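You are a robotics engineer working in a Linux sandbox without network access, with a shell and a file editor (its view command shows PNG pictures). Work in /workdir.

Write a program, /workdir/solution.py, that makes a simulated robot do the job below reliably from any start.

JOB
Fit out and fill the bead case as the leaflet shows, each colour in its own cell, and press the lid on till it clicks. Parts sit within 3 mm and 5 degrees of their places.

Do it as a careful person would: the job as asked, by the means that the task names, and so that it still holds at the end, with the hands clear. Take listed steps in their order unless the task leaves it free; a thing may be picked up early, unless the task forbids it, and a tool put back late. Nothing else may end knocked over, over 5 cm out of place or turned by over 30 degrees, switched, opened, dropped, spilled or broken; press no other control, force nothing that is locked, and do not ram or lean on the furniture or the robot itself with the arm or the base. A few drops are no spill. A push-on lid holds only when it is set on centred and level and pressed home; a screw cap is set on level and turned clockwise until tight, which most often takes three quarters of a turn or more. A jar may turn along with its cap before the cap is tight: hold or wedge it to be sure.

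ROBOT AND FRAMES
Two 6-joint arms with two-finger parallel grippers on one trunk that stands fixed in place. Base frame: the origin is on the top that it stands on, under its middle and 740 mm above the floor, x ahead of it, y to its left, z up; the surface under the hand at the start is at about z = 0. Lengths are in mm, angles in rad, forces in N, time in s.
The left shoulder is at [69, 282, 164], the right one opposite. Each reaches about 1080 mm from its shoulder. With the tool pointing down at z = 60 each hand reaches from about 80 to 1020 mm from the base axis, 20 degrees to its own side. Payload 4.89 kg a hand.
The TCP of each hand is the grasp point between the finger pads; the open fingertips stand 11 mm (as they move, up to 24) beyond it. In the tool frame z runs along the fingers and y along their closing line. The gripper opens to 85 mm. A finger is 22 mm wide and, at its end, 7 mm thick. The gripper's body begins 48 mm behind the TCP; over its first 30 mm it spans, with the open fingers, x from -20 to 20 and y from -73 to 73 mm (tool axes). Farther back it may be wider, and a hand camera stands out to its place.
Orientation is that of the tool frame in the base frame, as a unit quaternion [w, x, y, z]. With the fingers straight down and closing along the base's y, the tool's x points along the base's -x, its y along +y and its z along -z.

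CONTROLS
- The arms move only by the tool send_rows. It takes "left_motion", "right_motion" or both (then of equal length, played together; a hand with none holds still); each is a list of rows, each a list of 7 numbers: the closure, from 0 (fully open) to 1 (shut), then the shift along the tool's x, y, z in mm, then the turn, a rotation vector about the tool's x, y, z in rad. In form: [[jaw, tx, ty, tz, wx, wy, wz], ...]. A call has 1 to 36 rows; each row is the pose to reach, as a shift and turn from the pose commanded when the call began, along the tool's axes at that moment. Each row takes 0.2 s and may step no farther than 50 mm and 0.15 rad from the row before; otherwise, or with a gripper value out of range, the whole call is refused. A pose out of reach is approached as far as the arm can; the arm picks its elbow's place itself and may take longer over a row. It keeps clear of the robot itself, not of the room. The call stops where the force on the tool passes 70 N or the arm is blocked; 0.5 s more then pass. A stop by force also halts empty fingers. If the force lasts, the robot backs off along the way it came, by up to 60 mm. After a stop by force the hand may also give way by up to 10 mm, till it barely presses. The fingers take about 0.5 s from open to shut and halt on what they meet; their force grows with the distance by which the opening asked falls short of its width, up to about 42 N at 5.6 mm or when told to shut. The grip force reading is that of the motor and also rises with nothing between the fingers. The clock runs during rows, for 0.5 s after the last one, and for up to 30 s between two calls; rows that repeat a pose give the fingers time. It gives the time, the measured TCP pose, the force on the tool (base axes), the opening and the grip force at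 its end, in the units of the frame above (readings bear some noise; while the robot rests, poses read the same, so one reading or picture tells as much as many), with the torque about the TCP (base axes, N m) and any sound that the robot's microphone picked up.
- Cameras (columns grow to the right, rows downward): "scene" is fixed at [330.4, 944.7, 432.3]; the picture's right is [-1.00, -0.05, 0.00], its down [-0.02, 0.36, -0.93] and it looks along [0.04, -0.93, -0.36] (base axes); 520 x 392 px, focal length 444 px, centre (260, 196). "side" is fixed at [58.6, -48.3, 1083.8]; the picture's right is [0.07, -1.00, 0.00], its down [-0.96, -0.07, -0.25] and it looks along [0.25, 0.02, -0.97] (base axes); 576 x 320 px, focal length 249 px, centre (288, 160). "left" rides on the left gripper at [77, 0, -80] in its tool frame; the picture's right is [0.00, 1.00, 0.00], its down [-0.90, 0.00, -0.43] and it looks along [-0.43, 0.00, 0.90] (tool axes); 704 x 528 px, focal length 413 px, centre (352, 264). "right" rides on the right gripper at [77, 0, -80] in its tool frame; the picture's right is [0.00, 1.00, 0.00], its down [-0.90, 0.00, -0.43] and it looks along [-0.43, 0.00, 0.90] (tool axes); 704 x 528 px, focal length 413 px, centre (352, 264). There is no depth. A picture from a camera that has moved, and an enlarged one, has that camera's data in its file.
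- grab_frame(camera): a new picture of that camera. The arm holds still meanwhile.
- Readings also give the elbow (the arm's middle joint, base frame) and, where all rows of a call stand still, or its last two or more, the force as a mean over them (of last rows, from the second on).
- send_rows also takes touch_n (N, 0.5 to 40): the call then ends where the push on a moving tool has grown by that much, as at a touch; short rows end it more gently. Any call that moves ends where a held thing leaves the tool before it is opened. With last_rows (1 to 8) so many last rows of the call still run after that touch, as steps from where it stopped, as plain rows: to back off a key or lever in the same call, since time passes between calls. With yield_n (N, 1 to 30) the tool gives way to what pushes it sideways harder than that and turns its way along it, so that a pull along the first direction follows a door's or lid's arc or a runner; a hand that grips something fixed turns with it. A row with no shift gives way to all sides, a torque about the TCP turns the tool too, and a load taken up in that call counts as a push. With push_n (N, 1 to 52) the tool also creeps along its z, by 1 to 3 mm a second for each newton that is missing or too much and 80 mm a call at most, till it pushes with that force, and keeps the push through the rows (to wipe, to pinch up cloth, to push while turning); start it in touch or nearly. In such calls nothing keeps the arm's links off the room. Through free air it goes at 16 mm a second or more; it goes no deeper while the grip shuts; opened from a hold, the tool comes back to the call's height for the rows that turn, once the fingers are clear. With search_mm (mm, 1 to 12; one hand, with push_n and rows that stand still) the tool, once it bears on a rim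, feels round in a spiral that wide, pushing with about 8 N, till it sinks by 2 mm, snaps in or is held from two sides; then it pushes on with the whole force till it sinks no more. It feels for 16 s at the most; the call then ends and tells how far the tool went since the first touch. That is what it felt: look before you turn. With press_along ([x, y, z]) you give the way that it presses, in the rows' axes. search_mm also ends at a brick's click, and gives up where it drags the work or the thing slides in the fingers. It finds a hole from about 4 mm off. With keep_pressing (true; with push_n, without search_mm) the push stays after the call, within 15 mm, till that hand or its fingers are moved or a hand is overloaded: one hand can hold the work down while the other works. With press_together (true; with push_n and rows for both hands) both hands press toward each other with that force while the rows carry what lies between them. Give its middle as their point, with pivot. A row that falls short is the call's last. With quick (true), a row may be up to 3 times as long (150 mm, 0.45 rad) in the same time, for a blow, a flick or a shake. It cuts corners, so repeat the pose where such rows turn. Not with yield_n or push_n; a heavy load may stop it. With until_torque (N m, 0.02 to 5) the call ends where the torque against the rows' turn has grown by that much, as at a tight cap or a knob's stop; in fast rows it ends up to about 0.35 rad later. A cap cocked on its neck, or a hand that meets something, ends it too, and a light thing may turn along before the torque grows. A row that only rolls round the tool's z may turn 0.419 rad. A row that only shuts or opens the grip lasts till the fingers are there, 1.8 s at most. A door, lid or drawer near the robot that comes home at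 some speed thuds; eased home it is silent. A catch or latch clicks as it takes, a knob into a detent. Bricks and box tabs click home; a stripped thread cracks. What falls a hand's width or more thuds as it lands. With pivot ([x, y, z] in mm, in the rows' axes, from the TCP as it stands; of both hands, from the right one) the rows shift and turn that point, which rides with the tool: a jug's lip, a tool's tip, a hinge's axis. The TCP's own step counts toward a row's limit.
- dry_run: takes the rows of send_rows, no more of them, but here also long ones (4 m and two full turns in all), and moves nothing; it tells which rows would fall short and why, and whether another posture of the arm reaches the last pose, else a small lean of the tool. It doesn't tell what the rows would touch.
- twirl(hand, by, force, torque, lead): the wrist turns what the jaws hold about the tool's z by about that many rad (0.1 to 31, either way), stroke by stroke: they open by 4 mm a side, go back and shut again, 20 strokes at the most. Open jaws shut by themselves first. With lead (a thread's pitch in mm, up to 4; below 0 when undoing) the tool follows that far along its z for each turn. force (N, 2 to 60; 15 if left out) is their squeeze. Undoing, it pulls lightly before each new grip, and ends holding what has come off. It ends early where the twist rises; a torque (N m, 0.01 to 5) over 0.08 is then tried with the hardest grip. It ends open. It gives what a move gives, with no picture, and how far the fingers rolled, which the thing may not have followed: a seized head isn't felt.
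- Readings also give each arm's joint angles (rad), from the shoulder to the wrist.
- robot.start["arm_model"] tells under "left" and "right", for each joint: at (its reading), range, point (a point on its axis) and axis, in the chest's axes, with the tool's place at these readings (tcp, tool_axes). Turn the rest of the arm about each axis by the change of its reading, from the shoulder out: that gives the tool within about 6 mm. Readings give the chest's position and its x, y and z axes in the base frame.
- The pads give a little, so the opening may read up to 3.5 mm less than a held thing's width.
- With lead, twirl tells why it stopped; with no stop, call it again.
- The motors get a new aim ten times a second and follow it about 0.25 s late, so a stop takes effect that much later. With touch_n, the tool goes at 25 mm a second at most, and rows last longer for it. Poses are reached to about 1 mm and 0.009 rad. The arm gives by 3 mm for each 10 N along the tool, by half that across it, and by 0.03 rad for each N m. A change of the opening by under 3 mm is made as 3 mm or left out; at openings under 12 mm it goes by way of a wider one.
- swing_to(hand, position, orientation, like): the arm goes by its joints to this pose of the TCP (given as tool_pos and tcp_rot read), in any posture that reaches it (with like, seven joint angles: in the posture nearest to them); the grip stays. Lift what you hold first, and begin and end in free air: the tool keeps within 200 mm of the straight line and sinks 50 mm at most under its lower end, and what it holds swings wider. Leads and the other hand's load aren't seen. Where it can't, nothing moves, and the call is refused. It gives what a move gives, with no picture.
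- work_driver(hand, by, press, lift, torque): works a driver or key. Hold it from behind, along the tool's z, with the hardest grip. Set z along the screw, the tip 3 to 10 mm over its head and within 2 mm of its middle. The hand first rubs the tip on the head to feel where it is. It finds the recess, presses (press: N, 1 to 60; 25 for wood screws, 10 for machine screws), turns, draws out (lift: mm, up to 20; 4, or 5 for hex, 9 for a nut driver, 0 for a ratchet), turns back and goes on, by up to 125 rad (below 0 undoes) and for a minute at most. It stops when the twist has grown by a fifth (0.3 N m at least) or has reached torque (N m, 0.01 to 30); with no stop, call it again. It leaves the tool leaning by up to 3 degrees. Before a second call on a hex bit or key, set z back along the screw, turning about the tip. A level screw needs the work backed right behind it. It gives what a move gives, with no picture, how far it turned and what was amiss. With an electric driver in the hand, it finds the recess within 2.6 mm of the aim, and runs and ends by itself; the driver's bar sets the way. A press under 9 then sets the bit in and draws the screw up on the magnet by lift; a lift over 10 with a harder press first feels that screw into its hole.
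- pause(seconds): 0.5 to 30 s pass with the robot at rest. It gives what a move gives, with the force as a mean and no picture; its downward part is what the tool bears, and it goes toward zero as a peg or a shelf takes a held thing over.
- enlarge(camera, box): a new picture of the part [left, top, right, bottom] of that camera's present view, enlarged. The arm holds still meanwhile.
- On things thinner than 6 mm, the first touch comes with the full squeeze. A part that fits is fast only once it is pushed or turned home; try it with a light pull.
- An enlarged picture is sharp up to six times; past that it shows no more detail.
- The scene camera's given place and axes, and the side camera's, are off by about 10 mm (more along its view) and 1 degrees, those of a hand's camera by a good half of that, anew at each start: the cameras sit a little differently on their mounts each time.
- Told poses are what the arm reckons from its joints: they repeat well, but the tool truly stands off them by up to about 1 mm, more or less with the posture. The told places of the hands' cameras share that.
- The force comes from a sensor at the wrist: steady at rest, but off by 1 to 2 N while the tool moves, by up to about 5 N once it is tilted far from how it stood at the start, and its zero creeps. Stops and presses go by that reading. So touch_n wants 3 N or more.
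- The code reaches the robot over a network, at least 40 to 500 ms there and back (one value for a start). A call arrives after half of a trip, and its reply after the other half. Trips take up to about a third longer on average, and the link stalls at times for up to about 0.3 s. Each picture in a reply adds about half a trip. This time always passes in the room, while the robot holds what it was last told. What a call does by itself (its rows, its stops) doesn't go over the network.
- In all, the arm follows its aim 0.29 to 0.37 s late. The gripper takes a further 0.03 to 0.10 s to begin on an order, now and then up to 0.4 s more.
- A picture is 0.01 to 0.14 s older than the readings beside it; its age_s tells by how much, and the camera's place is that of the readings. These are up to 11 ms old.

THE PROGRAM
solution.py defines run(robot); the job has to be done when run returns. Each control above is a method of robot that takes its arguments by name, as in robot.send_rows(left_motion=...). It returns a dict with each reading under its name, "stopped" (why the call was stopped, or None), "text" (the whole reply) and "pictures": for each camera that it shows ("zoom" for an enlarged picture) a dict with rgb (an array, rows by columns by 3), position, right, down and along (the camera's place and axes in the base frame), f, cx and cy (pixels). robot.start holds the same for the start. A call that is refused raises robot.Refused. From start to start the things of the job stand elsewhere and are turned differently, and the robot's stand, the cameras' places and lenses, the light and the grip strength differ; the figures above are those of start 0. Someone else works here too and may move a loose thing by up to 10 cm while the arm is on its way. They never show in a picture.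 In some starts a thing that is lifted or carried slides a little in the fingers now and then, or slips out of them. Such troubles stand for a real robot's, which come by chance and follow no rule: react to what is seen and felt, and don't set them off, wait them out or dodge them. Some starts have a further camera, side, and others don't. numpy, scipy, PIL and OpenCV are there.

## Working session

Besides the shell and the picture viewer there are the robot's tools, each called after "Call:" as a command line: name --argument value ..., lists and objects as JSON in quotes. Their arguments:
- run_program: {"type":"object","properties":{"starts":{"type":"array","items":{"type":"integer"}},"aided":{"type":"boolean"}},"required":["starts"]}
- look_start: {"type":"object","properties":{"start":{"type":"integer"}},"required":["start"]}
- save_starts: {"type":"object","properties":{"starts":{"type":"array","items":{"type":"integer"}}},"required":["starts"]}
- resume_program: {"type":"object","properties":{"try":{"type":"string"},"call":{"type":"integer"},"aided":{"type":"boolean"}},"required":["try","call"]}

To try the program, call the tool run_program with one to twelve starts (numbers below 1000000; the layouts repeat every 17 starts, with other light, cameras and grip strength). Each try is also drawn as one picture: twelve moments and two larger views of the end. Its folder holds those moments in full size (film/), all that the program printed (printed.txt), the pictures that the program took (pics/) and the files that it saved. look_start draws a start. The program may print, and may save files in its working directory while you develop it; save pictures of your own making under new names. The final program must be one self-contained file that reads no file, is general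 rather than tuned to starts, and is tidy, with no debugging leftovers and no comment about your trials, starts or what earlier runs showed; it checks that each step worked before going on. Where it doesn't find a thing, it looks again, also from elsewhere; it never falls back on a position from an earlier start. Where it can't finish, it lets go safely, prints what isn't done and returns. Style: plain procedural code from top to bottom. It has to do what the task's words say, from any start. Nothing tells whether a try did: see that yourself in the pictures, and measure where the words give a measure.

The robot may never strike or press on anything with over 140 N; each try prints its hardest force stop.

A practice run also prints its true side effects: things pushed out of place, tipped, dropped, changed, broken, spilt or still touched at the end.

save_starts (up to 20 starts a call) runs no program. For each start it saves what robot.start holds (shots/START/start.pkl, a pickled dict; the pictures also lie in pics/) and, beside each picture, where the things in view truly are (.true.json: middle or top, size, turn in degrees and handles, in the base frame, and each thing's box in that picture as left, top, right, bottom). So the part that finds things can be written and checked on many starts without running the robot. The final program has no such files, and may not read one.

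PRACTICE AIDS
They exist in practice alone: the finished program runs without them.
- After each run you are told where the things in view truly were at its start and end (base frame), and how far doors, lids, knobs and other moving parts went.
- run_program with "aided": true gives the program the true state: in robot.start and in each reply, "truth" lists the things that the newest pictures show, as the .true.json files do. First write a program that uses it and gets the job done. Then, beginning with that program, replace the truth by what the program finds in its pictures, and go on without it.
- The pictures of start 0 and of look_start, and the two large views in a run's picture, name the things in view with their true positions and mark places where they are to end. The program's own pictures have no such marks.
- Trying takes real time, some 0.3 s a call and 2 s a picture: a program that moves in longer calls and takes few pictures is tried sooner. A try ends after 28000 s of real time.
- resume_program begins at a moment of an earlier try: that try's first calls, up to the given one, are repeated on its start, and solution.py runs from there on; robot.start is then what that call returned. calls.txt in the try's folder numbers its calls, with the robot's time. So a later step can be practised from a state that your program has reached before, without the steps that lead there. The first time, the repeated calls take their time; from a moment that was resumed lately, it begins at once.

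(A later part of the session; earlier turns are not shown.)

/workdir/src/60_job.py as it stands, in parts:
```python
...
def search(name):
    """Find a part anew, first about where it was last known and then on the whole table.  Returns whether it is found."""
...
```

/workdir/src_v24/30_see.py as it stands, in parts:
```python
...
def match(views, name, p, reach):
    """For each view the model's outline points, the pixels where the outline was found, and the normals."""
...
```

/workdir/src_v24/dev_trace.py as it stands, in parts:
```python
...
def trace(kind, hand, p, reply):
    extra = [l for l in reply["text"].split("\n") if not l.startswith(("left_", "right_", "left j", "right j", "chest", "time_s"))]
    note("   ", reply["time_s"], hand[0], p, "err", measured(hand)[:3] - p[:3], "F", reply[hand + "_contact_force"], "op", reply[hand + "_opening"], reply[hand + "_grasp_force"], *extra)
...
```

View /workdir/runs/031_start87/film.png

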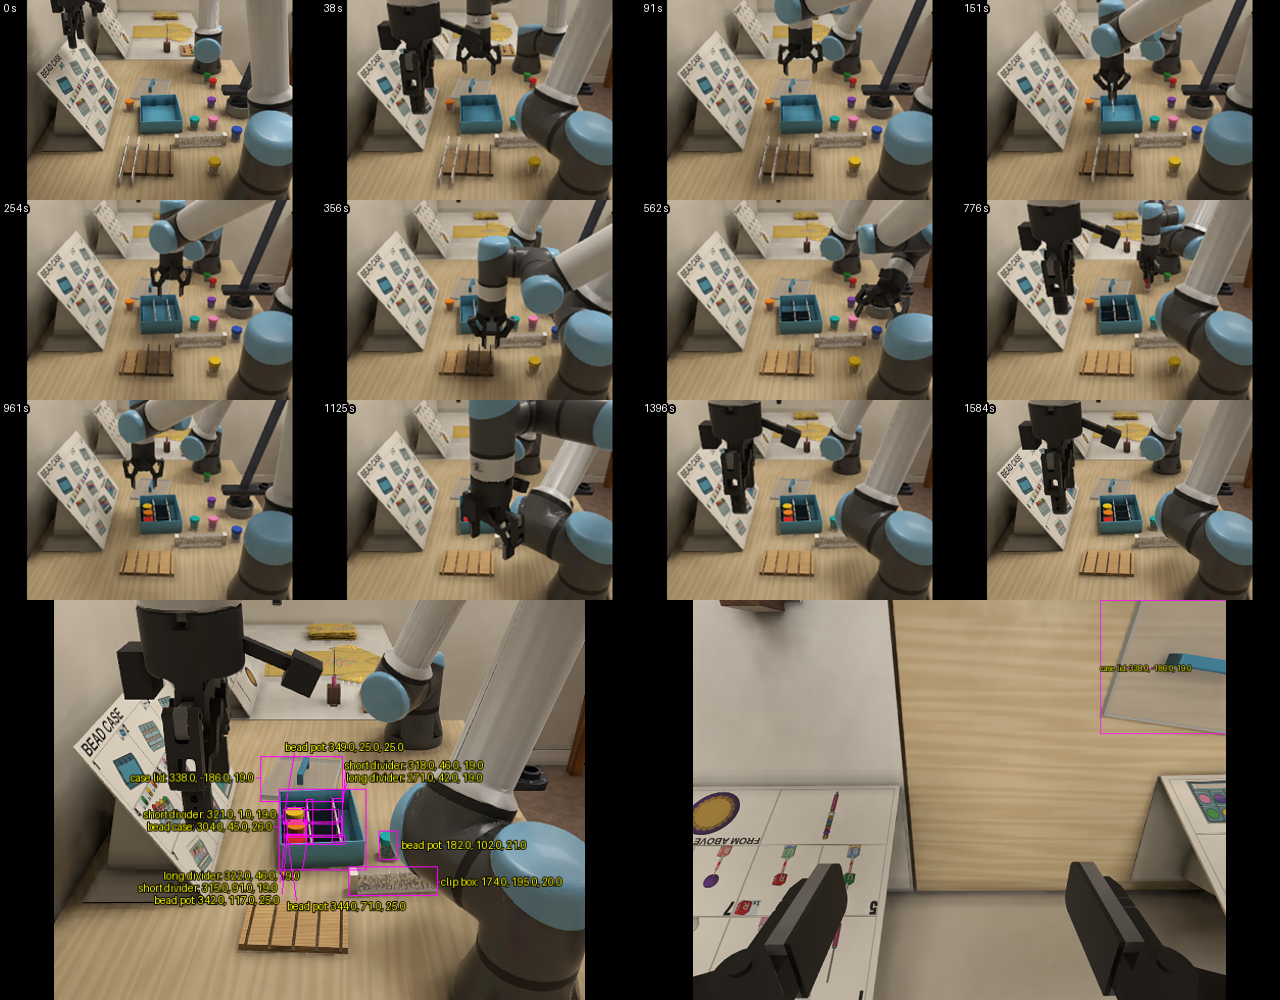

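```bash
cd /workdir; cat src/40_find.py
```

```text
# ---------------------------------------------------------------- finding things

TABLE_EDGE, TABLE_SIDE = -45, 620


def plan_view(views, colour, height, middle, size, step):
    """How well each point of a square on a level shows a colour, over all views that see it."""
    corner = np.array([middle[0] - step * (size // 2), middle[1] - step * (size // 2), height])
    total, weight = np.zeros((2, size, size), np.float32)
    ticks = np.arange(size, dtype=np.float32)
    for view in views:
        place, turn = camera(view)
        local = np.array([turn[0] * step, turn[1] * step, (corner - place) @ turn]).T
        lens = np.array([[view["f"], 0, view["centre"][0]], [0, view["f"], view["centre"][1]], [0, 0, 1]])
        layers = np.dstack([colour_map(view, colour), np.ones_like(hidden(view))]) * (1 - hidden(view))[..., None]
        layers = cv2.warpPerspective(layers, lens @ local, (size, size), flags=cv2.INTER_LINEAR | cv2.WARP_INVERSE_MAP)
        depth = local[2, 0] * ticks + local[2, 1] * ticks[:, None] + local[2, 2]
        share = (depth > 20) * 300 / np.maximum(depth, 150)
        total += share * layers[..., 0]
        weight += share * layers[..., 1]
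    return total / (weight + 0.2)


def scan(views, colour, height, half, middle, span, count=1):
    """The poses on a level where a rectangle of this colour stands out most, the best first."""
    step = float(np.clip(half[1] / 3, 1.5, 5))
    size = 2 * int((span + half[0]) / step) + 1
    plan = plan_view(views, colour, height, middle, size, step)
    long, wide = (max(1, int(2 * length / step - 1) | 1) for length in half[:2])
    gap = 2
    best, best_yaw = np.full((2, size, size), -1, np.float32)
    stride = 180 if half[0] == half[1] else np.clip(np.degrees(half[1] / half[0]), 2, 6)
    for yaw in np.arange(0, 180, stride):
        turn = cv2.getRotationMatrix2D((size // 2, size // 2), yaw, 1)
        turned = cv2.warpAffine(plan, turn, (size, size))
        sides, ends = cv2.blur(turned, (long, 3)), cv2.blur(turned, (5, wide))
        beside = [np.roll(sides, way * (wide // 2 + gap + 1), axis=0) for way in (-1, 1)]
        beyond = [np.roll(ends, way * (long // 2 + gap + 2), axis=1) for way in (-1, 1)]
        score = cv2.blur(turned, (long, wide)) - 0.7 * np.maximum(*beside) - 0.3 * np.maximum(*beyond)
        score = cv2.warpAffine(score, turn, (size, size), flags=cv2.INTER_LINEAR | cv2.WARP_INVERSE_MAP)
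        best_yaw[score > best] = yaw
        best = np.maximum(best, score)
    x, y = np.meshgrid(*[middle[i] + step * (np.arange(size) - size // 2) for i in (0, 1)])
    covered = (leaflet_gaps(np.dstack([x, y, 0 * x])) < -12) | (x > state["leaflet"][0] + 150)
    best[(np.hypot(x - middle[0], y - middle[1]) > span) | (x < TABLE_EDGE) | (np.abs(y) > TABLE_SIDE) | covered] = -1
    found = []
    while len(found) < count and best.max() > 0.04:
        at = np.unravel_index(np.argmax(best), best.shape)
        p = pose(x[at], y[at], height, best_yaw[at])
        found.append((best[at], p))
        local = np.abs(to_local(p, np.dstack([x, y, np.full_like(x, height)])))
        best[(local[..., 0] < 1.5 * half[0]) & (local[..., 1] < half[1] + 10)] = -1
    return found


def leaflet_foot(views):
    """How far ahead the leaflet begins, less a margin, and where its middle is."""
    whiteness = plan_view(views, "white", 0, (520, 0), 281, 3.0)
    ahead = whiteness[100:200].mean(axis=0)
    foot = 110 + int(np.argmax([ahead[i:i + 6].mean() - ahead[i - 6:i].mean() for i in range(110, 190)]))
    across = np.convolve(whiteness[:, foot + 3:foot + 9].mean(axis=1), np.ones(int(LEAFLET_HALF / 1.5)), "same")
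    return 520 + 3 * (foot - 140) - 8, 3 * (int(np.argmax(across)) - 140)


def agreement(views, name, p):
    """The share of the part's outline that is found at this pose, in the three views that show it best."""
    shares = []
    for view in views:
        matches, shown = match([view], name, p, 3)
        shares.append(np.count_nonzero(np.abs(misfit(matches, p)) < 1.3) / max(shown, 15))
    return float(np.mean(sorted(shares)[-3:]))


def shows(views, colour, p, points, facing=None):
    """How well these points of a part show a colour, in the views that see them from the side they face."""
    values = []
    for view in views:
        if facing is None or (to_local(p, camera(view)[0]) - np.mean(points, axis=0)) @ facing > 25:
            pixels = project(view, to_world(p, points))[0]
            values += list(sample(colour_map(view, colour), pixels)[sample(hidden(view), pixels, 1.0) < 0.1])
    return float(np.mean(values)) if values else 0.0


def standing_seeds(views, name, middle, span, count):
    """Poses at which the part may stand the right way up."""
    kind = kind_of(name)
    colour, height, half, centre = {
        "case": ("case", 45, (93, 71), 26), "rack": ("rack", 12, (48, 74), 6),
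        "long divider": ("white", 34, (89.5, 1.5), 19), "short divider": ("grey", 34, (54, 1.5), 19),
        "pot": (name.split()[0], 41, (15, 15), 21), "clip box": ("white", 40, (83, 10), 20),
        "lid": ("handle", 37, (43, 7), 19)}[kind]
    return [p + UP * (centre - height) for _, p in scan(views, colour, height, half, middle, span, count)]


def bar_contrast(views, colour, half, middles, turns, margin):
    """How well bars of these half sizes, with these middles and axes, stand out in a colour."""
    way, total, weight = turns[:, :, 0], 0.0, 0.0
    for view in views:
        side = np.cross(way, middles - camera(view)[0])
        side /= np.linalg.norm(side, axis=1, keepdims=True)
        width = np.abs(np.einsum("ni,nij->nj", side, turns))[:, 1:] @ half[1:]
        pairs = [[(along * (half[0] - 4), sign * np.maximum(width - margin, 0)), (along * (half[0] - 4), sign * (width + margin))]
                 for along in np.linspace(-1, 1, 9) for sign in (-1, 1)]
        pairs += [[(sign * (half[0] - margin - 2), across * width), (sign * (half[0] + margin + 2), across * width)]
                  for across in (-0.5, 0, 0.5) for sign in (-1, 1)]
        pixels = project(view, [[middles + u * way + v[:, None] * side for u, v in pair] for pair in pairs])[0]
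        values, seen = sample(colour_map(view, colour), pixels), 1 - sample(hidden(view), pixels, 1.0).max(axis=1)
        total += ((values[:, 0] - 0.85 * values[:, 1]) * seen).sum(axis=0)
        weight += (0.6 + 0.4 * seen).sum(axis=0)
    return total / weight


def settle_bar(views, colour, half, seed):
    """From a rough seed, the pose in any tilt in which a bar stands out most, and how well it does."""
    chance = np.random.default_rng(0)
    poses = seed + chance.normal(size=(1500, 6)) * [12, 12, 12, 7, 16, 0]
    poses[:, 5] = chance.uniform(-90, 90, len(poses))
    for margin in (7, 6, 5, 4, 3.5, 3, 2.5, 2, 2, 2):
        turns = Rotation.from_euler("ZYX", poses[:, 3:], degrees=True).as_matrix()
        sunk = np.maximum(np.abs(turns[:, 2]) @ half - poses[:, 2] - 1, 0)
        scores = bar_contrast(views, colour, half, poses[:, :3], turns, margin) - 0.03 * sunk
        best = poses[np.argsort(-scores)[:40]]
        parents = best[chance.integers(0, len(best), (3, 600))]
        jitter = chance.normal(size=(600, 6)) * [0.4, 0.4, 0.4, 0.25, 0.4, 1.5] * margin
        poses = np.vstack([best, parents[0] + 0.5 * (parents[1] - parents[2]) + jitter])
    return scores.max(), best[0]


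def fallen_seeds(views, name, middle, span):
    """Poses at which the part may lie or lean."""
    kind = kind_of(name)
    if kind == "pot":
        caps = [seed for height in range(8, 90, 9) for seed in scan(views, name.split()[0], height, (11, 11), middle, span, 3)]
        caps = [cap for _, cap in sorted(caps, key=lambda seed: -seed[0])]
        caps = [cap for i, cap in enumerate(caps) if all(np.linalg.norm(cap[:3] - better[:3]) > 22 for better in caps[:i])]
        leans = [(0, 0)] + [(yaw, 90) for yaw in range(0, 360, 45)] + [(yaw, 45) for yaw in range(0, 360, 90)]
        seeds = [compose(pose(*cap[:3], yaw, pitch), pose(0, 0, -15)) for cap in caps[:3] for yaw, pitch in leans]
        # What stands out may also be the beads in a pot that lies on the table.
        return seeds + [fit(views, name, beads + pose(0, 0, 0, yaw, 90), (10, 10, 0, 20, 0, 0), (22, 12))[0]
                        for _, beads in scan(views, name.split()[0], 17, (11, 11), middle, span, 3) for yaw in range(0, 360, 45)]
    colour, half = {"short divider": ("grey", HALF[kind]), "lid": ("handle", (43, 7, 4.5))}.get(kind, ("white", HALF[kind]))
    seeds, bars = [], []
    for height in (4, 18, 32, 46, 60, 80):
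        seeds += scan(views, colour, height, (half[0], max(7, 0.7 * half[2])), middle, span, 2)
    for _, seed in sorted(seeds, key=lambda entry: -entry[0])[:7]:
        bars.append(settle_bar(views, colour, np.array(half, float), seed))
    bars = [bar for _, bar in sorted(bars, key=lambda entry: -entry[0])[:4]]
    if kind == "lid":
        return [compose(bar * [1, 1, 1, 1, 1, 0], compose(pose(0, 0, 0, roll=roll), pose(0, 0, -14.5)))
                for bar in bars[:2] for roll in (0, -20, 20)]
    return bars


def at_rest(views, name, p):
    """The pose, made exact if it is close to one in which the part stands or lies level on the table or the rack."""
    up, half = axes(p)[2], HALF[kind_of(name)]
    if kind_of(name) == "pot":
        # A pot's turn about its own axis doesn't matter.
        axis = axes(p)[:, 2]
        p = pose(*p[:3], np.degrees(np.arctan2(axis[1], axis[0])), tilt(p))
        up = axes(p)[2]
    axis = np.argmax(np.abs(up))
    levels = half[axis] + np.array([0, 4, 12])
    level = levels[np.argmin(np.abs(levels - p[2]))]
    if abs(up[axis]) < np.cos(np.radians(12)) or abs(level - p[2]) > 3 or abs(up[0]) * half[0] > 4 > axis > 0:
        return p
    exact = pose(p[0], p[1], level, p[3], *np.round(p[4:] / 90) * 90)
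    return fit(views, name, exact, (3, 3, 0, 0 if kind_of(name) == "pot" and axis == 2 else 3, 0, 0), (4, 3))[0]


def unclaimed(name, p):
    """Whether no other known part stands at this place."""
    return all(gaps(p[None, :3], other, where(other))[0] > 1
               for other in state["things"] if other not in (name, "case", "rack")) or name in ("case", "rack")


def streaks(views, p, places, heights, pitch):
    """How plainly a part's broad face differs, at these places and heights, from what lies to either side."""
    points = np.array([[[[x + shift + side, 0, z] for side in (-pitch, 0, pitch)] for z in heights]
                       for x in places for shift in (-1.5, 0, 1.5)])
    values = []
    for view in views:
        eye = to_local(p, camera(view)[0])
        if abs(eye[1]) > 0.15 * np.linalg.norm(eye):
            pixels = project(view, to_world(p, points + [0, 1.5 * np.sign(eye[1]), 0]))[0]
            left, middle, right = np.moveaxis(np.log(sample(cv2.GaussianBlur(view["rgb"], (0, 0), 0.8), pixels) + 15), 2, 0)
            contrast = np.linalg.norm(middle - (left + right) / 2, axis=2) - 0.5 * np.linalg.norm(left - right, axis=2)
            contrast = np.clip(contrast, 0, 0.5) * (sample(hidden(view), pixels, 1.0).max(axis=2) < 0.1)
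            values.append(contrast.mean(axis=1).reshape(-1, 3).max(axis=1).mean())
    return float(np.mean(values)) if values else 0.0


def marks(views, name, p):
    """How well the views show the part's notches, ribs, label or filling where they are in this pose."""
    kind = kind_of(name)
    if kind == "case":
        ribs = [[x + side, 65, z] for x in (-45, 0, 45) for side in (-3, 3) for z in (0, 8)]
        label = [[x, -72, z] for x in (-12, 0, 12) for z in (-3, 0, 3)]
        return shows(views, "busy", p, ribs, [0, -1, 0]) + 0.5 * shows(views, "white", p, label, [0, -1, 0])
    if kind == "short divider":
        return streaks(views, p, (-47.2, 4), (-2.5, -4, -5.5) if abs(axes(p)[2, 2]) > 0.97 else (-3, -6, -9, -12), 4.5)
    if kind == "long divider":
        return streaks(views, p, (-45, 0, 45), (3, 6, 9, 12), 4.5)
    if kind == "clip box":
        # The clips lie on the box's floor and leave a gap under its top.
        return streaks(views, p, range(-60, 61, 5), (-16, -17, -18), 2) + 0.2 * axes(p)[2, 2]
    # A pot's foot can't be under the table, and one that is level with it stands there.
    foot = to_world(p, [0, 0, -21])[2]
    return shows(views, "busy", p, drum(8, -15, -5)[::7]) - (foot < -5) + (-5 <= foot < 7)


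def right_way_round(views, name, p):
    """Of the poses with the same outline, the one in which the part's marks are where they belong."""
    kind = kind_of(name)
    if kind in ("rack", "lid"):
        return p
    turns = [pose(0, 0, 0), pose(0, 0, 30, 0, 180) if kind == "pot" else pose(0, 0, 0, 180)]
    if kind not in ("pot", "case"):
        turns += [compose(turn, pose(0, 0, 0, roll=180)) for turn in turns]
    return max((compose(p, turn) for turn in turns), key=lambda q: marks(views, name, q) + 0.03 * axes(q)[2, 2])


def locate(views, name, middle, span):
    """The pose in which the part stands within a span of this place, or None."""
    enough = 0.62 if kind_of(name) == "short divider" else 0.42
    for guess in standing_seeds(views, name, middle, span, 5):
        p = fit(views, name, guess, (6, 6, 0, 3, 0, 0), (9, 4, 3))[0]
        if unclaimed(name, p) and agreement(views, name, p) > enough:
            return p if kind_of(name) == "pot" else right_way_round(views, name, p)
    return None


def locate_case(views, middle, span):
    """The case's pose within a span of this place, or None.  What fills it shifts its seeds, so their surroundings are tried too."""
    guesses = [compose(seed, pose(x, y, 0)) for seed in standing_seeds(views, "case", middle, span, 2)
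               for x in range(-40, 41, 20) for y in range(-40, 41, 20)]
    poses = [fit(views, "case", guess, (10, 10, 0, 5, 0, 0), (20, 9, 4, 3))[0] for guess in guesses]
    share, p = max(((agreement(views, "case", p), p) for p in poses), key=lambda entry: entry[0], default=(0, None))
    note("case share", share)
    return p if share > 0.6 else None


def blank_out(views, solids):
    """Have the views leave out what these convex solids cover."""
    for view in views:
        view["in the way"] += solids
        view.pop("hidden", None)


def lookalikes(name):
    """Solids about the known parts that could be mistaken for this one."""
    kinds = ("long divider", "clip box") if kind_of(name) in ("long divider", "clip box") else ("short divider",)
    others = [(HALF[kind_of(other)], where(other)) for other in state["things"] if other != name and kind_of(other) in kinds]
    return [to_world(p, block(x, y, 8 - z, z)) for (x, y, z), p in others if kind_of(name) in kinds]


def upturned(views, name, middle, span):
    """How plainly a pot stands on its cap, which then shows as a sickle under the beads; and its pose."""
    colour, best = name.split()[0], (0.0, None)
    around = np.stack(np.meshgrid(*[np.arange(-12, 12.1, 0.75)] * 2, 0), axis=-1).reshape(-1, 3)
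    disc = np.vstack([drum(radius, 37, 37)[::8] for radius in (4, 8, 11)])
    for _, blob in scan(views, "beads " + colour, 37, (10, 10), middle, span, 4):
        places, totals, weights = around + blob[:3] * [1, 1, 0], np.zeros((2, len(around))), np.full((2, len(around)), 0.7)
        for view in views:
            eye = camera(view)[0] - blob[:3]
            turns = np.arctan2(eye[1], eye[0]) + np.radians([-40, -20, 0, 20, 40])
            outward = np.c_[np.cos(turns), np.sin(turns), 0 * turns]
            cues = [("beads " + colour, disc, -17 * outward + [0, 0, 37], 1.0),
                    ("shaded " + colour, np.vstack([16.5 * outward + [0, 0, z] for z in (6, 10)]), 19 * outward,
                     ramp(np.hypot(*eye[:2]) / eye[2], 0.35, 0.75))]
            for i, (tint, *regions, worth) in enumerate(cues):
                inside, outside = (project(view, places + points[:, None])[0] for points in regions)
                share = worth * (1 - sample(hidden(view), np.vstack([inside, outside]), 1.0).max(axis=0))
                totals[i] += share * (sample(colour_map(view, tint), inside).mean(axis=0)
                                      - sample(colour_map(view, tint), outside).mean(axis=0))
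                weights[i] += share
        scores = np.sqrt(np.maximum(totals / weights, 0).prod(axis=0))
        p = pose(*places[np.argmax(scores), :2], 21, 0, 180)
        if abs(p[1]) < 480 and scores.max() > best[0] and unclaimed(name, p):
            best = scores.max(), p
    return best


def locate_fallen(views, name, middle, span, strictness=1.0):
    """The pose in which the part stands, lies or leans within a span of this place, or None."""
    blank_out(views, lookalikes(name))
    found = []
    for guess in standing_seeds(views, name, middle, span, 2) + fallen_seeds(views, name, middle, span):
        p = fit(views, name, guess, (6, 6, 6, 10, 15, 15) if kind_of(name) == "pot" else (5, 5, 5, 3, 3, 8), (9, 5, 3, 3))[0]
        if unclaimed(name, p):
            found.append((agreement(views, name, p), p))
    share, p = max(found, key=lambda entry: entry[0], default=(0, None))
    note("fallen", name, share, p)
    if kind_of(name) == "pot":
        plainness, on_cap = upturned(views, name, middle, span)
        note("upturned", plainness, on_cap)
        if plainness > max(share - 0.05, 0.3):
            return on_cap
    if share < strictness * (0.55 if kind_of(name) == "pot" else 0.4):
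        return None
    return at_rest(views, name, right_way_round(views, name, at_rest(views, name, p)))
```

```bash
cd /workdir; python - <<'E'
import glob,re
rows=[]
for f in sorted(glob.glob('runs/*/trace.txt')):
    L=open(f).read().split('\n')
    for i,l in enumerate(L):
        if l.startswith('LOST'):
            name=re.match(r'LOST (.*?) \[',l).group(1)
            res=None
            for m in L[i+1:]:
                if m.startswith('FOUND '+name): res=m;break
                if m.startswith(('== ','LOST')): break
            rows.append((f.split('/')[1],name,l[l.find('['):], res[res.find('['):][:110] if res else None))
for r in rows:
    if 'pot' in r[1]: print(*r)
print(len(rows))
E
```

```text
011_start5 bead pot {'name': 'bead pot', 'centre': [228.0, 194.0, 21.0], 'size': [34.0, 34.0, 42.0], 'yaw': 74.0, 'tilt': 0, 'foot_top_z': [0.0, 42.0]} None
018_start6 orange pot [480.4, 98.2, 142.7, -29.8, 0.0, 0.0] [480.2, 97.9, 21.0, 0.0, -0.0, 0.0] | true [0.8, 0.1, 0.0] yaw 26.0 tilt 0
018_start6 yellow pot [275.4, -107.0, 142.7, 30.2, 0.0, 0.0] [283.2, -111.8, 21.0, 0.0, -0.0, 0.0] | true [0.8, -1.2, 0.0] yaw -4.0 tilt 0
018_start6 teal pot [180.9, 176.6, 85.5, 105.0, -20.0, 0.0] [154.5, 249.6, 17.0, 111.3, 90.0, 0.0] | true [-0.8, -0.3, 0.0] yaw 80.7 tilt 88
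019_start23 red pot [142.7, -140.5, 118.0, -60.3, -0.1, 0.1] [111.2, -140.3, 17.0, 178.6, 90.0, 0.0] | true [0.2, 1.7, 0.0] yaw -88.6 tilt 88
020_start18 orange pot [442.8, 41.5, 145.9, -60.1, -0.0, 5.6] [469.7, 22.4, 21.0, 0.0, -0.0, 0.0] | true [-0.7, -0.4, 0.0] yaw -6.0 tilt 0
020_start18 blue pot [225.6, -54.8, 142.7, -26.9, 0.0, 0.0] [225.5, -54.7, 21.0, 180.0, -0.0, 0.0] | true [0.5, 0.3, 0.0] yaw -15.0 tilt 0
020_start21 red pot [206.4, -79.2, 144.5, 48.5, -0.0, -3.1] [208.1, -240.3, 17.0, 107.2, 90.0, 0.0] | true [1.3, -0.3, 0.0] yaw 89.8 tilt 88
020_start21 yellow pot [216.5, 340.2, 132.5, 134.9, -20.0, 0.0] [216.3, 346.2, 21.0, 0.0, -0.0, 0.0] | true [-1.3, 0.8, 0.0] yaw -57.0 tilt 0
020_start21 blue pot [247.8, -95.7, 143.5, 43.8, 0.0, 0.0] [200.0, -188.9, 17.0, -122.2, 90.0, 0.0] | true [-0.8, -0.5, 0.0] yaw 77.2 tilt 88
021_start30 orange pot [399.2, -125.1, 145.0, 53.2, -0.0, -4.0] [415.4, -172.6, 21.0, 180.0, -0.0, 0.0] | true [-0.6, -1.6, 0.0] yaw -46.0 tilt 0
021_start30 teal pot [197.8, 252.1, 132.5, -17.6, 20.0, 0.0] [194.8, 252.5, 21.0, 0.0, -0.0, 0.0] | true [-0.8, 0.5, 0.0] yaw -66.0 tilt 0
021_start30 purple pot [271.6, -233.5, 142.7, 30.9, 0.0, 0.0] [272.1, -234.7, 21.0, 0.0, -0.0, 0.0] | true [-0.1, 0.7, 0.0] yaw -48.0 tilt 0
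021_start31 blue pot [61.9, -114.8, 143.1, 35.4, 0.0, 0.0] None
021_start31 purple pot [98.4, 125.9, 118.2, -32.1, 0.0, 0.0] [100.5, 128.3, 21.0, 0.0, -0.0, 0.0] | true [0.5, -0.3, 0.0] yaw 69.0 tilt 0
021_start31 pink pot [432.7, -33.9, 143.7, 43.9, 0.0, 0.0] None
022_start27 red pot [338.9, -220.5, 144.7, 30.3, 0.0, 0.0] [334.4, -216.4, 21.0, 0.0, -0.0, 0.0] | true [1.6, 1.4, 0.0] yaw 7.0 tilt 0
022_start27 yellow pot [248.5, 29.9, 148.6, -8.9, 0.0, -6.7] [184.4, 41.4, 17.0, -137.1, 90.0, 0.0] | true [-0.8, -0.0, 0.0] yaw -87.9 tilt 88
022_start27 teal pot [283.5, 329.2, 144.7, -27.1, 0.0, 0.0] [282.5, 327.4, 21.0, 0.0, -0.0, 0.0] | true [0.5, 1.6, 0.0] yaw 74.0 tilt 0
022_start29 red pot [322.7, -167.5, 145.8, 41.7, -0.0, -2.0] [307.6, -163.3, 17.0, -169.9, 90.0, 0.0] | true [-1.2, 1.0, 0.0] yaw 89.9 tilt 88
022_start29 green pot [120.8, -258.3, 109.0, -104.4, -20.0, 0.0] [119.6, -269.4, 21.0, 0.0, -0.0, 0.0] | true [1.4, -0.6, 0.0] yaw -59.0 tilt 0
022_start29 teal pot [237.0, 237.0, 145.2, -40.6, 0.0, 0.0] [217.4, 291.2, 17.0, 103.1, 90.0, 0.0] | true [0.6, -0.8, 0.0] yaw 72.9 tilt 88
022_start31 orange pot [420.8, 7.1, 119.2, 30.5, 0.0, 0.0] [420.2, 7.7, 21.0, 180.0, -0.0, 0.0] | true [-0.8, 0.7, 0.0] yaw -12.0 tilt 0
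022_start31 green pot [242.7, -208.8, 145.3, 34.9, -0.0, -1.1] [234.8, -269.4, 17.0, -91.2, 90.0, 0.0] | true [1.6, 0.2, 0.0] yaw -89.8 tilt 88
022_start31 pink pot [380.9, -44.0, 146.7, 57.9, 0.0, 0.0] [472.4, -45.5, 17.0, -15.8, 90.0, 0.0] | true [0.7, -0.3, 0.0] yaw -82.2 tilt 88
022_start32 blue pot [221.0, -76.9, 119.2, 20.4, 0.0, 0.0] [195.4, -54.1, 17.0, 136.1, 90.0, 0.0] | true [1.1, 0.9, 0.0] yaw -86.1 tilt 88
022_start32 pink pot [325.5, 291.2, 145.2, -38.8, 0.0, 0.0] [224.6, 244.1, 17.0, 46.5, 90.0, 0.0] | true [-1.2, -0.3, 0.0] yaw -62.5 tilt 88
025_start40 orange pot [430.8, 118.4, 147.6, -59.5, -0.0, 5.0] [500.5, 151.4, 17.0, 35.0, 90.0, 0.0] | true [-0.6, -0.1, 0.0] yaw -88.0 tilt 88
025_start40 purple pot [390.4, -72.9, 119.2, -30.3, 0.0, 0.0] [388.1, -81.0, 21.0, 180.0, -0.0, 0.0] | true [0.1, 1.0, 0.0] yaw 26.0 tilt 0
025_start41 red pot [260.9, -16.4, 146.6, -98.6, -0.0, -10.0] [259.8, -20.3, 55.0, 64.0, 180.0, 0.0] | true [-0.1, 0.8, -30.0] yaw -83.0 tilt 0
025_start41 yellow pot [274.3, 72.5, 146.6, -98.7, 0.0, -10.0] [271.0, 76.3, 55.0, 96.5, 180.0, 0.0] | true [0.7, -0.1, -30.0] yaw -1.5 tilt 0
025_start41 purple pot [74.9, 160.0, 145.4, -43.3, 0.0, 0.0] [-34.7, 161.0, 17.0, -170.7, 90.0, 0.0] | true [1.3, -0.2, 0.0] yaw -80.3 tilt 88
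025_start42 red pot [114.7, -144.1, 144.7, 30.2, 0.0, 0.0] [115.9, -132.3, 21.0, 180.0, -0.0, 0.0] | true [1.9, 0.7, 0.0] yaw -49.0 tilt 0
025_start42 orange pot [157.2, 92.3, 145.2, -36.0, 0.0, -0.9] [107.1, 57.5, 17.0, -128.3, 90.0, 0.0] | true [1.8, 0.1, 0.0] yaw 88.3 tilt 88
025_start42 purple pot [380.9, 126.1, 146.7, -63.6, 0.0, 0.0] [396.1, 138.6, 26.3, -77.7, 44.2, 0.0] | true [1.6, -0.4, -1.3] yaw 34.7 tilt 43
025_start43 green pot [313.8, -192.3, 144.7, 29.6, 0.0, 0.0] [315.9, -200.3, 21.0, 180.0, -0.0, 0.0] | true [-1.1, -0.3, 0.0] yaw 11.0 tilt 0
025_start43 teal pot [202.5, 200.0, 145.2, -49.2, 0.0, 0.0] [130.5, 236.3, 21.0, 162.2, 90.0, 0.0] | true [0.7, -0.5, -4.0] yaw -89.2 tilt 88
025_start48 orange pot [400.9, 10.5, 146.0, 42.2, -0.0, -2.2] [461.0, 3.5, 17.0, -39.9, 90.0, 0.0] | true [0.2, -1.8, 0.0] yaw -86.1 tilt 88
025_start48 green pot [282.7, -137.9, 147.9, 60.7, -0.0, -5.6] [283.4, -360.3, 17.0, 163.7, 90.0, 0.0] | true [1.2, 1.1, 0.0] yaw -87.7 tilt 88
025_start48 pink pot [333.4, -53.9, 147.7, 71.5, 0.0, 0.0] [390.6, -14.0, 17.0, 87.0, 90.0, 0.0] | true [-1.0, 0.6, 0.0] yaw 89.0 tilt 88
025_start50 red pot [231.1, 80.9, 148.9, -63.0, 0.0, 7.1] [216.4, 100.2, 17.0, 75.4, 90.0, 0.0] | true [0.2, -1.6, 0.0] yaw -88.4 tilt 88
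025_start50 yellow pot [307.6, 292.2, 145.6, -39.0, -0.0, 1.5] [307.8, 347.2, 17.0, -146.0, 90.0, 0.0] | true [-0.4, 1.7, 0.0] yaw 83.0 tilt 88
025_start50 teal pot [235.5, 344.1, 109.0, -29.9, 20.0, 0.0] [225.1, 347.3, 21.0, 0.0, -0.0, 0.0] | true [0.9, -1.3, 0.0] yaw -77.0 tilt 0
026_start53 orange pot [333.4, 69.6, 146.6, -86.1, -0.0, 10.0] [248.7, 83.2, 21.0, -81.6, 90.0, 0.0] | true [1.2, 0.1, -1.0] yaw 86.6 tilt 88
026_start53 yellow pot [152.3, 311.8, 133.3, 119.9, -35.0, 0.0] [152.9, 323.8, 21.0, 0.0, -0.0, 0.0] | true [0.1, -0.8, 0.0] yaw 21.0 tilt 0
026_start53 teal pot [194.3, 105.9, 145.1, -31.0, 0.0, 0.0] None
026_start53 blue pot [51.8, 165.2, 144.7, -30.0, 0.0, 0.0] [50.5, 168.9, 21.0, 0.0, -0.0, 0.0] | true [-0.5, -0.9, 0.0] yaw 72.0 tilt 0
026_start53 purple pot [128.4, -24.5, 145.2, -65.0, 0.0, 0.0] [89.6, -41.2, 17.0, -154.9, 90.0, 0.0] | true [0.9, 0.4, 0.0] yaw 89.9 tilt 88
026_start53 pink pot [140.6, 88.4, 145.2, -36.7, 0.0, 0.0] [121.1, 142.5, 17.0, 86.5, 90.0, 0.0] | true [-0.5, 0.1, 0.0] yaw 89.5 tilt 88
026_start53 pink pot [64.7, -122.8, 96.4, 114.7, 0.4, -0.1] [85.2, -67.1, 17.0, 69.2, 90.0, 0.0] | true [-0.9, -0.1, 0.0] yaw 88.8 tilt 88
026_start54 red pot [414.6, -118.4, 146.6, 47.0, 0.0, 3.3] [453.9, -106.8, 17.0, 76.9, 90.0, 0.0] | true [0.8, 0.1, 0.0] yaw 84.1 tilt 88
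026_start54 orange pot [150.1, 34.1, 145.3, 36.1, 0.0, 1.1] [100.7, 52.4, 17.0, 165.9, 90.0, 0.0] | true [-0.1, -0.7, 0.0] yaw 87.1 tilt 88
026_start54 yellow pot [151.0, 297.4, 133.3, -60.1, 35.0, 0.0] [144.8, 312.2, 21.0, 0.0, -0.0, 0.0] | true [-0.8, 0.8, 0.0] yaw -82.0 tilt 0
026_start54 green pot [405.9, 24.0, 147.3, -60.9, 0.0, -4.5] [441.7, 3.2, 21.0, 180.0, -0.0, 0.0] | true [0.7, -0.8, 0.0] yaw 86.0 tilt 0
026_start54 teal pot [179.2, 93.0, 145.5, -41.3, 0.0, 0.0] [136.5, 134.0, 21.0, 180.0, -0.0, 0.0] | true [0.5, -1.0, 0.0] yaw 29.0 tilt 0
026_start54 purple pot [222.8, 10.3, 146.2, 50.0, 0.0, 0.0] [126.1, 15.0, 21.0, -171.8, 90.0, 0.0] | true [-0.0, -1.0, -4.0] yaw -89.2 tilt 88
026_start58 red pot [140.8, 23.5, 146.0, -34.5, -0.0, -2.3] [99.4, 9.7, 17.0, -165.0, 90.0, 0.0] | true [1.0, -1.6, 0.0] yaw 88.0 tilt 88
026_start58 orange pot [179.4, 77.1, 145.2, -36.0, 0.0, -0.9] [170.3, 79.3, 21.0, 180.0, -0.0, 0.0] | true [1.3, -0.7, 0.0] yaw 17.0 tilt 0
026_start58 yellow pot [438.0, 98.5, 144.7, -30.2, 0.0, 0.0] [438.2, 99.0, 21.0, 0.0, -0.0, 0.0] | true [-1.2, 1.0, 0.0] yaw 60.0 tilt 0
026_start58 green pot [155.3, -118.7, 145.7, 39.0, 0.0, 1.8] [161.7, -165.1, 17.0, -2.3, 90.0, 0.0] | true [0.2, 1.1, 0.0] yaw 88.3 tilt 88
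026_start58 blue pot [370.8, -70.4, 145.8, 43.6, 0.0, 0.0] [398.9, -30.6, 17.0, -153.3, 90.0, 0.0] | true [-0.8, -1.4, 0.0] yaw -87.7 tilt 88
026_start58 purple pot [48.0, 167.1, 145.0, -36.2, 0.0, 0.0] [-18.6, 168.1, 17.0, -172.0, 90.0, 0.0] | true [1.3, -1.1, 0.0] yaw -58.0 tilt 88
026_start59 red pot [132.8, -136.4, 145.3, 35.8, 0.0, 1.1] [91.2, -175.8, 17.0, -123.4, 90.0, 0.0] | true [-1.2, 0.3, 0.0] yaw 89.4 tilt 88
026_start59 orange pot [171.6, 83.3, 145.7, -42.2, 0.0, -1.8] [102.4, 89.5, 17.0, -171.4, 90.0, 0.0] | true [0.2, -1.6, 0.0] yaw -89.6 tilt 88
026_start59 yellow pot [102.3, 7.2, 144.7, -30.0, 0.0, 0.0] [101.5, 6.7, 21.0, 0.0, -0.0, 0.0] | true [-0.5, 1.3, 0.0] yaw -42.0 tilt 0
026_start59 green pot [146.9, -39.4, 145.6, -27.5, -0.0, -1.5] [106.1, -95.8, 21.0, 0.0, -0.0, 0.0] | true [-0.1, 1.8, 0.0] yaw -4.0 tilt 0
026_start59 teal pot [295.0, 258.1, 145.3, -41.7, 0.0, 0.0] [312.8, 364.5, 17.0, 61.4, 90.0, 0.0] | true [1.0, 1.5, 0.0] yaw -88.4 tilt 88
026_start59 blue pot [470.7, 70.0, 144.7, -31.5, 0.0, 0.0] [478.2, 66.3, 21.0, 0.0, -0.0, 0.0] | true [-0.2, 1.7, 0.0] yaw 25.0 tilt 0
026_start59 purple pot [395.2, 156.4, 145.5, -45.3, 0.0, 0.0] [414.4, 209.3, 17.0, 83.6, 90.0, 0.0] | true [1.6, 0.6, 0.0] yaw 89.4 tilt 88
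026_start59 pink pot [355.0, 308.0, 146.3, -58.0, 0.0, 0.0] [324.4, 380.6, 21.0, 0.0, -0.0, 0.0] | true [-0.4, 1.4, 0.0] yaw -73.0 tilt 0
026_start65 orange pot [337.5, 21.6, 149.9, 79.6, -0.0, -8.9] [293.1, -37.0, 21.0, -166.8, 90.0, 0.0] | true [2.2, 0.5, 0.0] yaw 89.8 tilt 88
026_start65 yellow pot [537.2, 297.6, 145.1, -35.0, -0.0, 0.8] [546.0, 438.1, 17.0, -86.6, 90.0, 0.0] | true [1.1, -0.1, 0.0] yaw 87.6 tilt 88
026_start65 green pot [282.3, -137.9, 147.9, 61.1, -0.0, -5.6] [298.1, -256.2, 21.0, 0.0, 180.0, 0.0] | true [-2.1, -1.8, 0.0] yaw 3.0 tilt 180
026_start65 teal pot [333.6, 325.6, 144.7, -28.6, 0.0, 0.0] [334.2, 326.1, 21.0, 0.0, -0.0, 0.0] | true [-0.2, -1.1, 0.0] yaw 50.0 tilt 0
026_start65 blue pot [63.7, -114.8, 145.1, 35.7, 0.0, 0.0] [19.1, -177.9, 17.0, -102.8, 90.0, 0.0] | true [2.5, -1.6, 0.0] yaw -88.2 tilt 88
026_start65 purple pot [119.9, 115.2, 145.1, -37.1, 0.0, 0.0] [94.1, 141.6, 21.0, 0.0, -0.0, 0.0] | true [-0.1, -1.6, 0.0] yaw 69.0 tilt 0
026_start65 pink pot [460.3, -29.0, 145.2, 37.2, 0.0, 0.0] [510.4, -18.5, 17.0, 3.8, 90.0, 0.0] | true [-1.5, -0.4, 0.0] yaw -89.8 tilt 88
026_start67 red pot [130.9, 92.5, 146.3, -25.1, 0.0, 2.9] [50.7, 175.1, 21.0, 0.0, 180.0, 0.0] | true [2.3, -2.1, 0.0] yaw -34.0 tilt 180
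026_start67 orange pot [277.9, -163.4, 146.4, 48.6, -0.0, -3.0] [272.5, -322.8, 17.0, 90.3, 90.0, 0.0] | true [-0.2, -0.5, 0.0] yaw -82.3 tilt 88
026_start67 yellow pot [309.1, 347.1, 144.7, -30.1, 0.0, 0.0] [308.7, 348.2, 21.0, 0.0, -0.0, 0.0] | true [1.3, -0.2, 0.0] yaw 49.0 tilt 0
026_start67 blue pot [419.7, -69.5, 144.7, 28.9, 0.0, 0.0] [419.3, -68.1, 21.0, 0.0, -0.0, 0.0] | true [0.7, -0.9, 0.0] yaw 3.0 tilt 0
026_start67 purple pot [488.2, 268.0, 144.9, -34.1, 0.0, 0.0] [516.9, 323.1, 17.0, 71.3, 90.0, 0.0] | true [1.2, -0.7, 0.0] yaw 53.7 tilt 88
026_start67 pink pot [159.5, -136.0, 145.5, 43.7, 0.0, 0.0] [74.8, -129.2, 17.0, 164.7, 90.0, 0.0] | true [-1.4, 0.5, 0.0] yaw 76.3 tilt 88
029_start82 red pot [299.3, -159.7, 68.4, 30.1, -0.2, 0.3] [300.9, -164.7, 21.0, 180.0, -0.0, 0.0] | true [-1.1, -1.7, 0.0] yaw -4.0 tilt 0
030_start87 purple pot [398.2, -481.2, 340.3, -0.3, -0.5, 0.2] [398.1, -478.3, 17.0, 97.0, 90.0, 0.0] | true [-0.6, 1.2, 0.0] yaw 89.0 tilt 88
030_start87 pink pot [400.0, 480.0, 340.0, 0.0, 0.0, 0.0] [344.0, 286.2, 33.0, 0.0, -0.0, 0.0] | true [0.0, -1.2, 0.0] yaw -45.0 tilt 0
031_start87 green pot [249.0, -121.8, 122.0, 56.9, 0.4, -4.2] None
243
```

```bash
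cd /workdir; python - <<'E'
import glob,re,numpy as np
rows=[]
for f in sorted(glob.glob('runs/02[2-9]*/trace.txt')+glob.glob('runs/03*/trace.txt')):
    L=[l for l in open(f).read().split('\n') if l.startswith(('fallen','FOUND','upturned'))]
    for i,l in enumerate(L):
        if l.startswith('FOUND') and ' pot ' in l:
            j=i-1; up=None
            if L[j].startswith('upturned'): up=float(L[j].split()[1]); j-=1
            m=re.match(r'fallen (\w+) pot ([\d.]+)',L[j])
            t=re.search(r'true \[(.*?)\]',l)
            e=np.linalg.norm(eval(t.group(1))) if t else -1
            rows.append((float(m.group(2)),up,f.split('/')[1],m.group(1),round(e,1),l[l.find('['):l.find(']')+1]))
rows.sort(key=lambda r:r[0])
for r in rows[:45]: print(*r)
print(len(rows), np.percentile([r[0] for r in rows],[10,25,50]))
E
grep -n "FOUND green" -B14 runs/031_start87/trace.txt | grep "pic\|FOUND"; cat tmp/show2.py
```

```text
0.3 0.61 027_start71 teal 2.1 [220.0, 159.2, 21.0, 0.0, 180.0, 0.0]
0.31 0.74 027_start71 orange 38.2 [279.7, 157.4, 21.0, 0.0, 180.0, 0.0]
0.32 0.73 027_start71 orange 38.4 [279.9, 157.4, 21.0, 0.0, 180.0, 0.0]
0.32 0.68 027_start72 red 2.1 [341.8, -320.0, 21.0, 0.0, 180.0, 0.0]
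0.33 0.75 027_start70 orange 0.8 [158.9, -141.8, 21.0, 0.0, 180.0, 0.0]
0.33 0.75 027_start70 orange 0.6 [158.6, -141.5, 21.0, 0.0, 180.0, 0.0]
0.33 0.65 027_start70 purple 4.4 [159.2, -101.5, 21.0, 0.0, 180.0, 0.0]
0.33 0.65 027_start70 purple 4.4 [159.2, -101.5, 21.0, 0.0, 180.0, 0.0]
0.33 0.68 027_start72 red 1.8 [341.5, -320.0, 21.0, 0.0, 180.0, 0.0]
0.34 0.6 027_start72 yellow 26.6 [201.0, -19.9, 21.0, 0.0, 180.0, 0.0]
0.34 0.64 030_start87 purple 0.8 [397.0, 184.8, 21.0, 0.0, 180.0, 0.0]
0.35 0.6 026_start65 green 2.8 [298.1, -256.2, 21.0, 0.0, 180.0, 0.0]
0.36 0.61 027_start70 yellow 31.0 [159.2, -141.5, 21.0, 0.0, 180.0, 0.0]
0.36 0.6 027_start71 teal 1.4 [220.0, 160.0, 21.0, 0.0, 180.0, 0.0]
0.36 0.72 027_start73 orange 1.6 [379.6, -161.5, 21.0, 0.0, 180.0, 0.0]
0.38 0.71 027_start73 blue 1.2 [359.9, -142.2, 21.0, 0.0, 180.0, 0.0]
0.39 0.6 027_start71 yellow 1.6 [280.3, 158.6, 21.0, 0.0, 180.0, 0.0]
0.39 0.73 027_start73 orange 1.4 [379.7, -161.4, 21.0, 0.0, 180.0, 0.0]
0.39 0.7 027_start73 blue 0.4 [359.6, -141.1, 21.0, 0.0, 180.0, 0.0]
0.41 0.61 027_start72 yellow 27.3 [200.8, -19.2, 21.0, 0.0, 180.0, 0.0]
0.42 0.61 027_start70 yellow 30.8 [159.5, -141.5, 21.0, 0.0, 180.0, 0.0]
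0.42 0.59 027_start71 yellow 1.8 [280.8, 158.2, 21.0, 0.0, 180.0, 0.0]
0.43 0.53 027_start73 yellow 5.4 [160.8, 218.9, 21.0, 0.0, 180.0, 0.0]
0.48 0.67 027_start70 orange 0.2 [151.9, -228.2, 21.0, 0.0, 180.0, 0.0]
0.51 0.74 026_start67 red 3.1 [50.7, 175.1, 21.0, 0.0, 180.0, 0.0]
0.51 0.54 027_start73 yellow 5.4 [160.8, 218.9, 21.0, 0.0, 180.0, 0.0]
0.58 0.1 031_start87 green 347.5 [231.1, 461.6, 13.9, 5.6, 112.1, 0.0]
0.61 0.15 031_start87 green 356.2 [259.9, 463.3, 12.4, -172.5, 87.9, 0.0]
0.65 0.16 026_start53 orange 1.6 [248.7, 83.2, 21.0, -81.6, 90.0, 0.0]
0.66 0.0 026_start54 yellow 1.1 [144.8, 312.2, 21.0, 0.0, -0.0, 0.0]
0.66 0.78 026_start67 green 0.6 [55.4, -264.8, 21.0, 0.0, 180.0, 0.0]
0.75 None 026_start53 yellow 0.8 [152.9, 323.8, 21.0, 0.0, -0.0, 0.0]
0.78 None 026_start58 blue 1.6 [398.9, -30.6, 17.0, -153.3, 90.0, 0.0]
0.79 None 022_start29 teal 1.6 [242.5, 181.6, 17.0, 60.3, 90.0, 0.0]
0.8 None 025_start41 red 30.0 [260.1, -20.3, 55.0, 120.5, 180.0, 0.0]
0.81 None 022_start29 teal 1.6 [242.4, 181.5, 17.0, 60.2, 90.0, 0.0]
0.81 None 022_start29 teal 1.8 [242.3, 181.5, 17.0, 60.1, 90.0, 0.0]
0.81 None 022_start29 teal 1.6 [242.4, 181.6, 17.0, 59.9, 90.0, 0.0]
0.81 None 022_start29 teal 1.8 [242.2, 181.5, 17.0, 59.7, 90.0, 0.0]
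0.82 None 022_start29 teal 1.6 [242.5, 181.6, 17.0, 60.5, 90.0, 0.0]
0.83 None 022_start29 teal 1.6 [242.4, 181.5, 17.0, 60.1, 90.0, 0.0]
0.83 None 022_start29 teal 1.7 [242.4, 181.5, 17.0, 60.3, 90.0, 0.0]
0.83 None 022_start29 teal 1.6 [242.5, 181.5, 17.0, 60.2, 90.0, 0.0]
0.84 None 022_start29 teal 1.6 [242.4, 181.5, 17.0, 60.3, 90.0, 0.0]
0.84 None 022_start29 teal 1.7 [242.3, 181.6, 17.0, 59.7, 90.0, 0.0]
403 [0.83  0.945 0.98 ]
811-  pic 170 look_at>look_closer>search left
814-  pic 171 look_at>look_closer>search left
816-  pic 172 look_at>look_closer>search left
819-  pic 173 look_at>look_closer>search left
823:FOUND green pot [231.1, 461.6, 13.9, 5.6, 112.1, 0.0] | true [-207.4, -278.7, 7.1] yaw 62.4 tilt 0
850-  pic 178 look_at>look_closer>search left
853-  pic 179 look_at>look_closer>search left
855-  pic 180 look_at>look_closer>search left
858-  pic 181 look_at>look_closer>search left
862:FOUND green pot [259.9, 463.3, 12.4, -172.5, 87.9, 0.0] | true [-36.2, 354.1, 12.6] yaw -36.5 tilt 0
import sys
exec(open('dev/lib.py').read())
ims=[]
for a in sys.argv[1:]:
    r,ks=a.split(':'); L=setup2('runs/'+r)
    for k in ks.split(','):
        l=L[int(k)]; v=V(l); im=draw(v,[(p,n,(0,255,0)) for n,p in l['things'].items() if 'pot' not in n],gain=1.1)
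        cv2.putText(im,r[4:]+' '+k+' '+l['tag'][:22],(5,25),0,0.8,(0,0,255),2); ims.append(im)
sheet(ims,3 if len(ims)>4 else 2,width=1400)
```

```bash
cd /workdir; python tmp/show2.py 031_start87:170,171,172,179; grep "^FOUND.* pot" -h runs/02[2-9]*/trace.txt | wc -l; grep -h "^fallen.* pot" -A2 runs/02[5-9]*/trace.txt runs/030*/trace.txt | grep "^fallen" | awk '{print $4}' | sort -n | awk '{b=int($1*10); c[b]++} END{for(i=0;i<=10;i++) print i/10, c[i]}'
```

```text
334
0 
0.1 1
0.2 12
0.3 54
0.4 48
0.5 20
0.6 10
0.7 6
0.8 15
0.9 236
1 294
```

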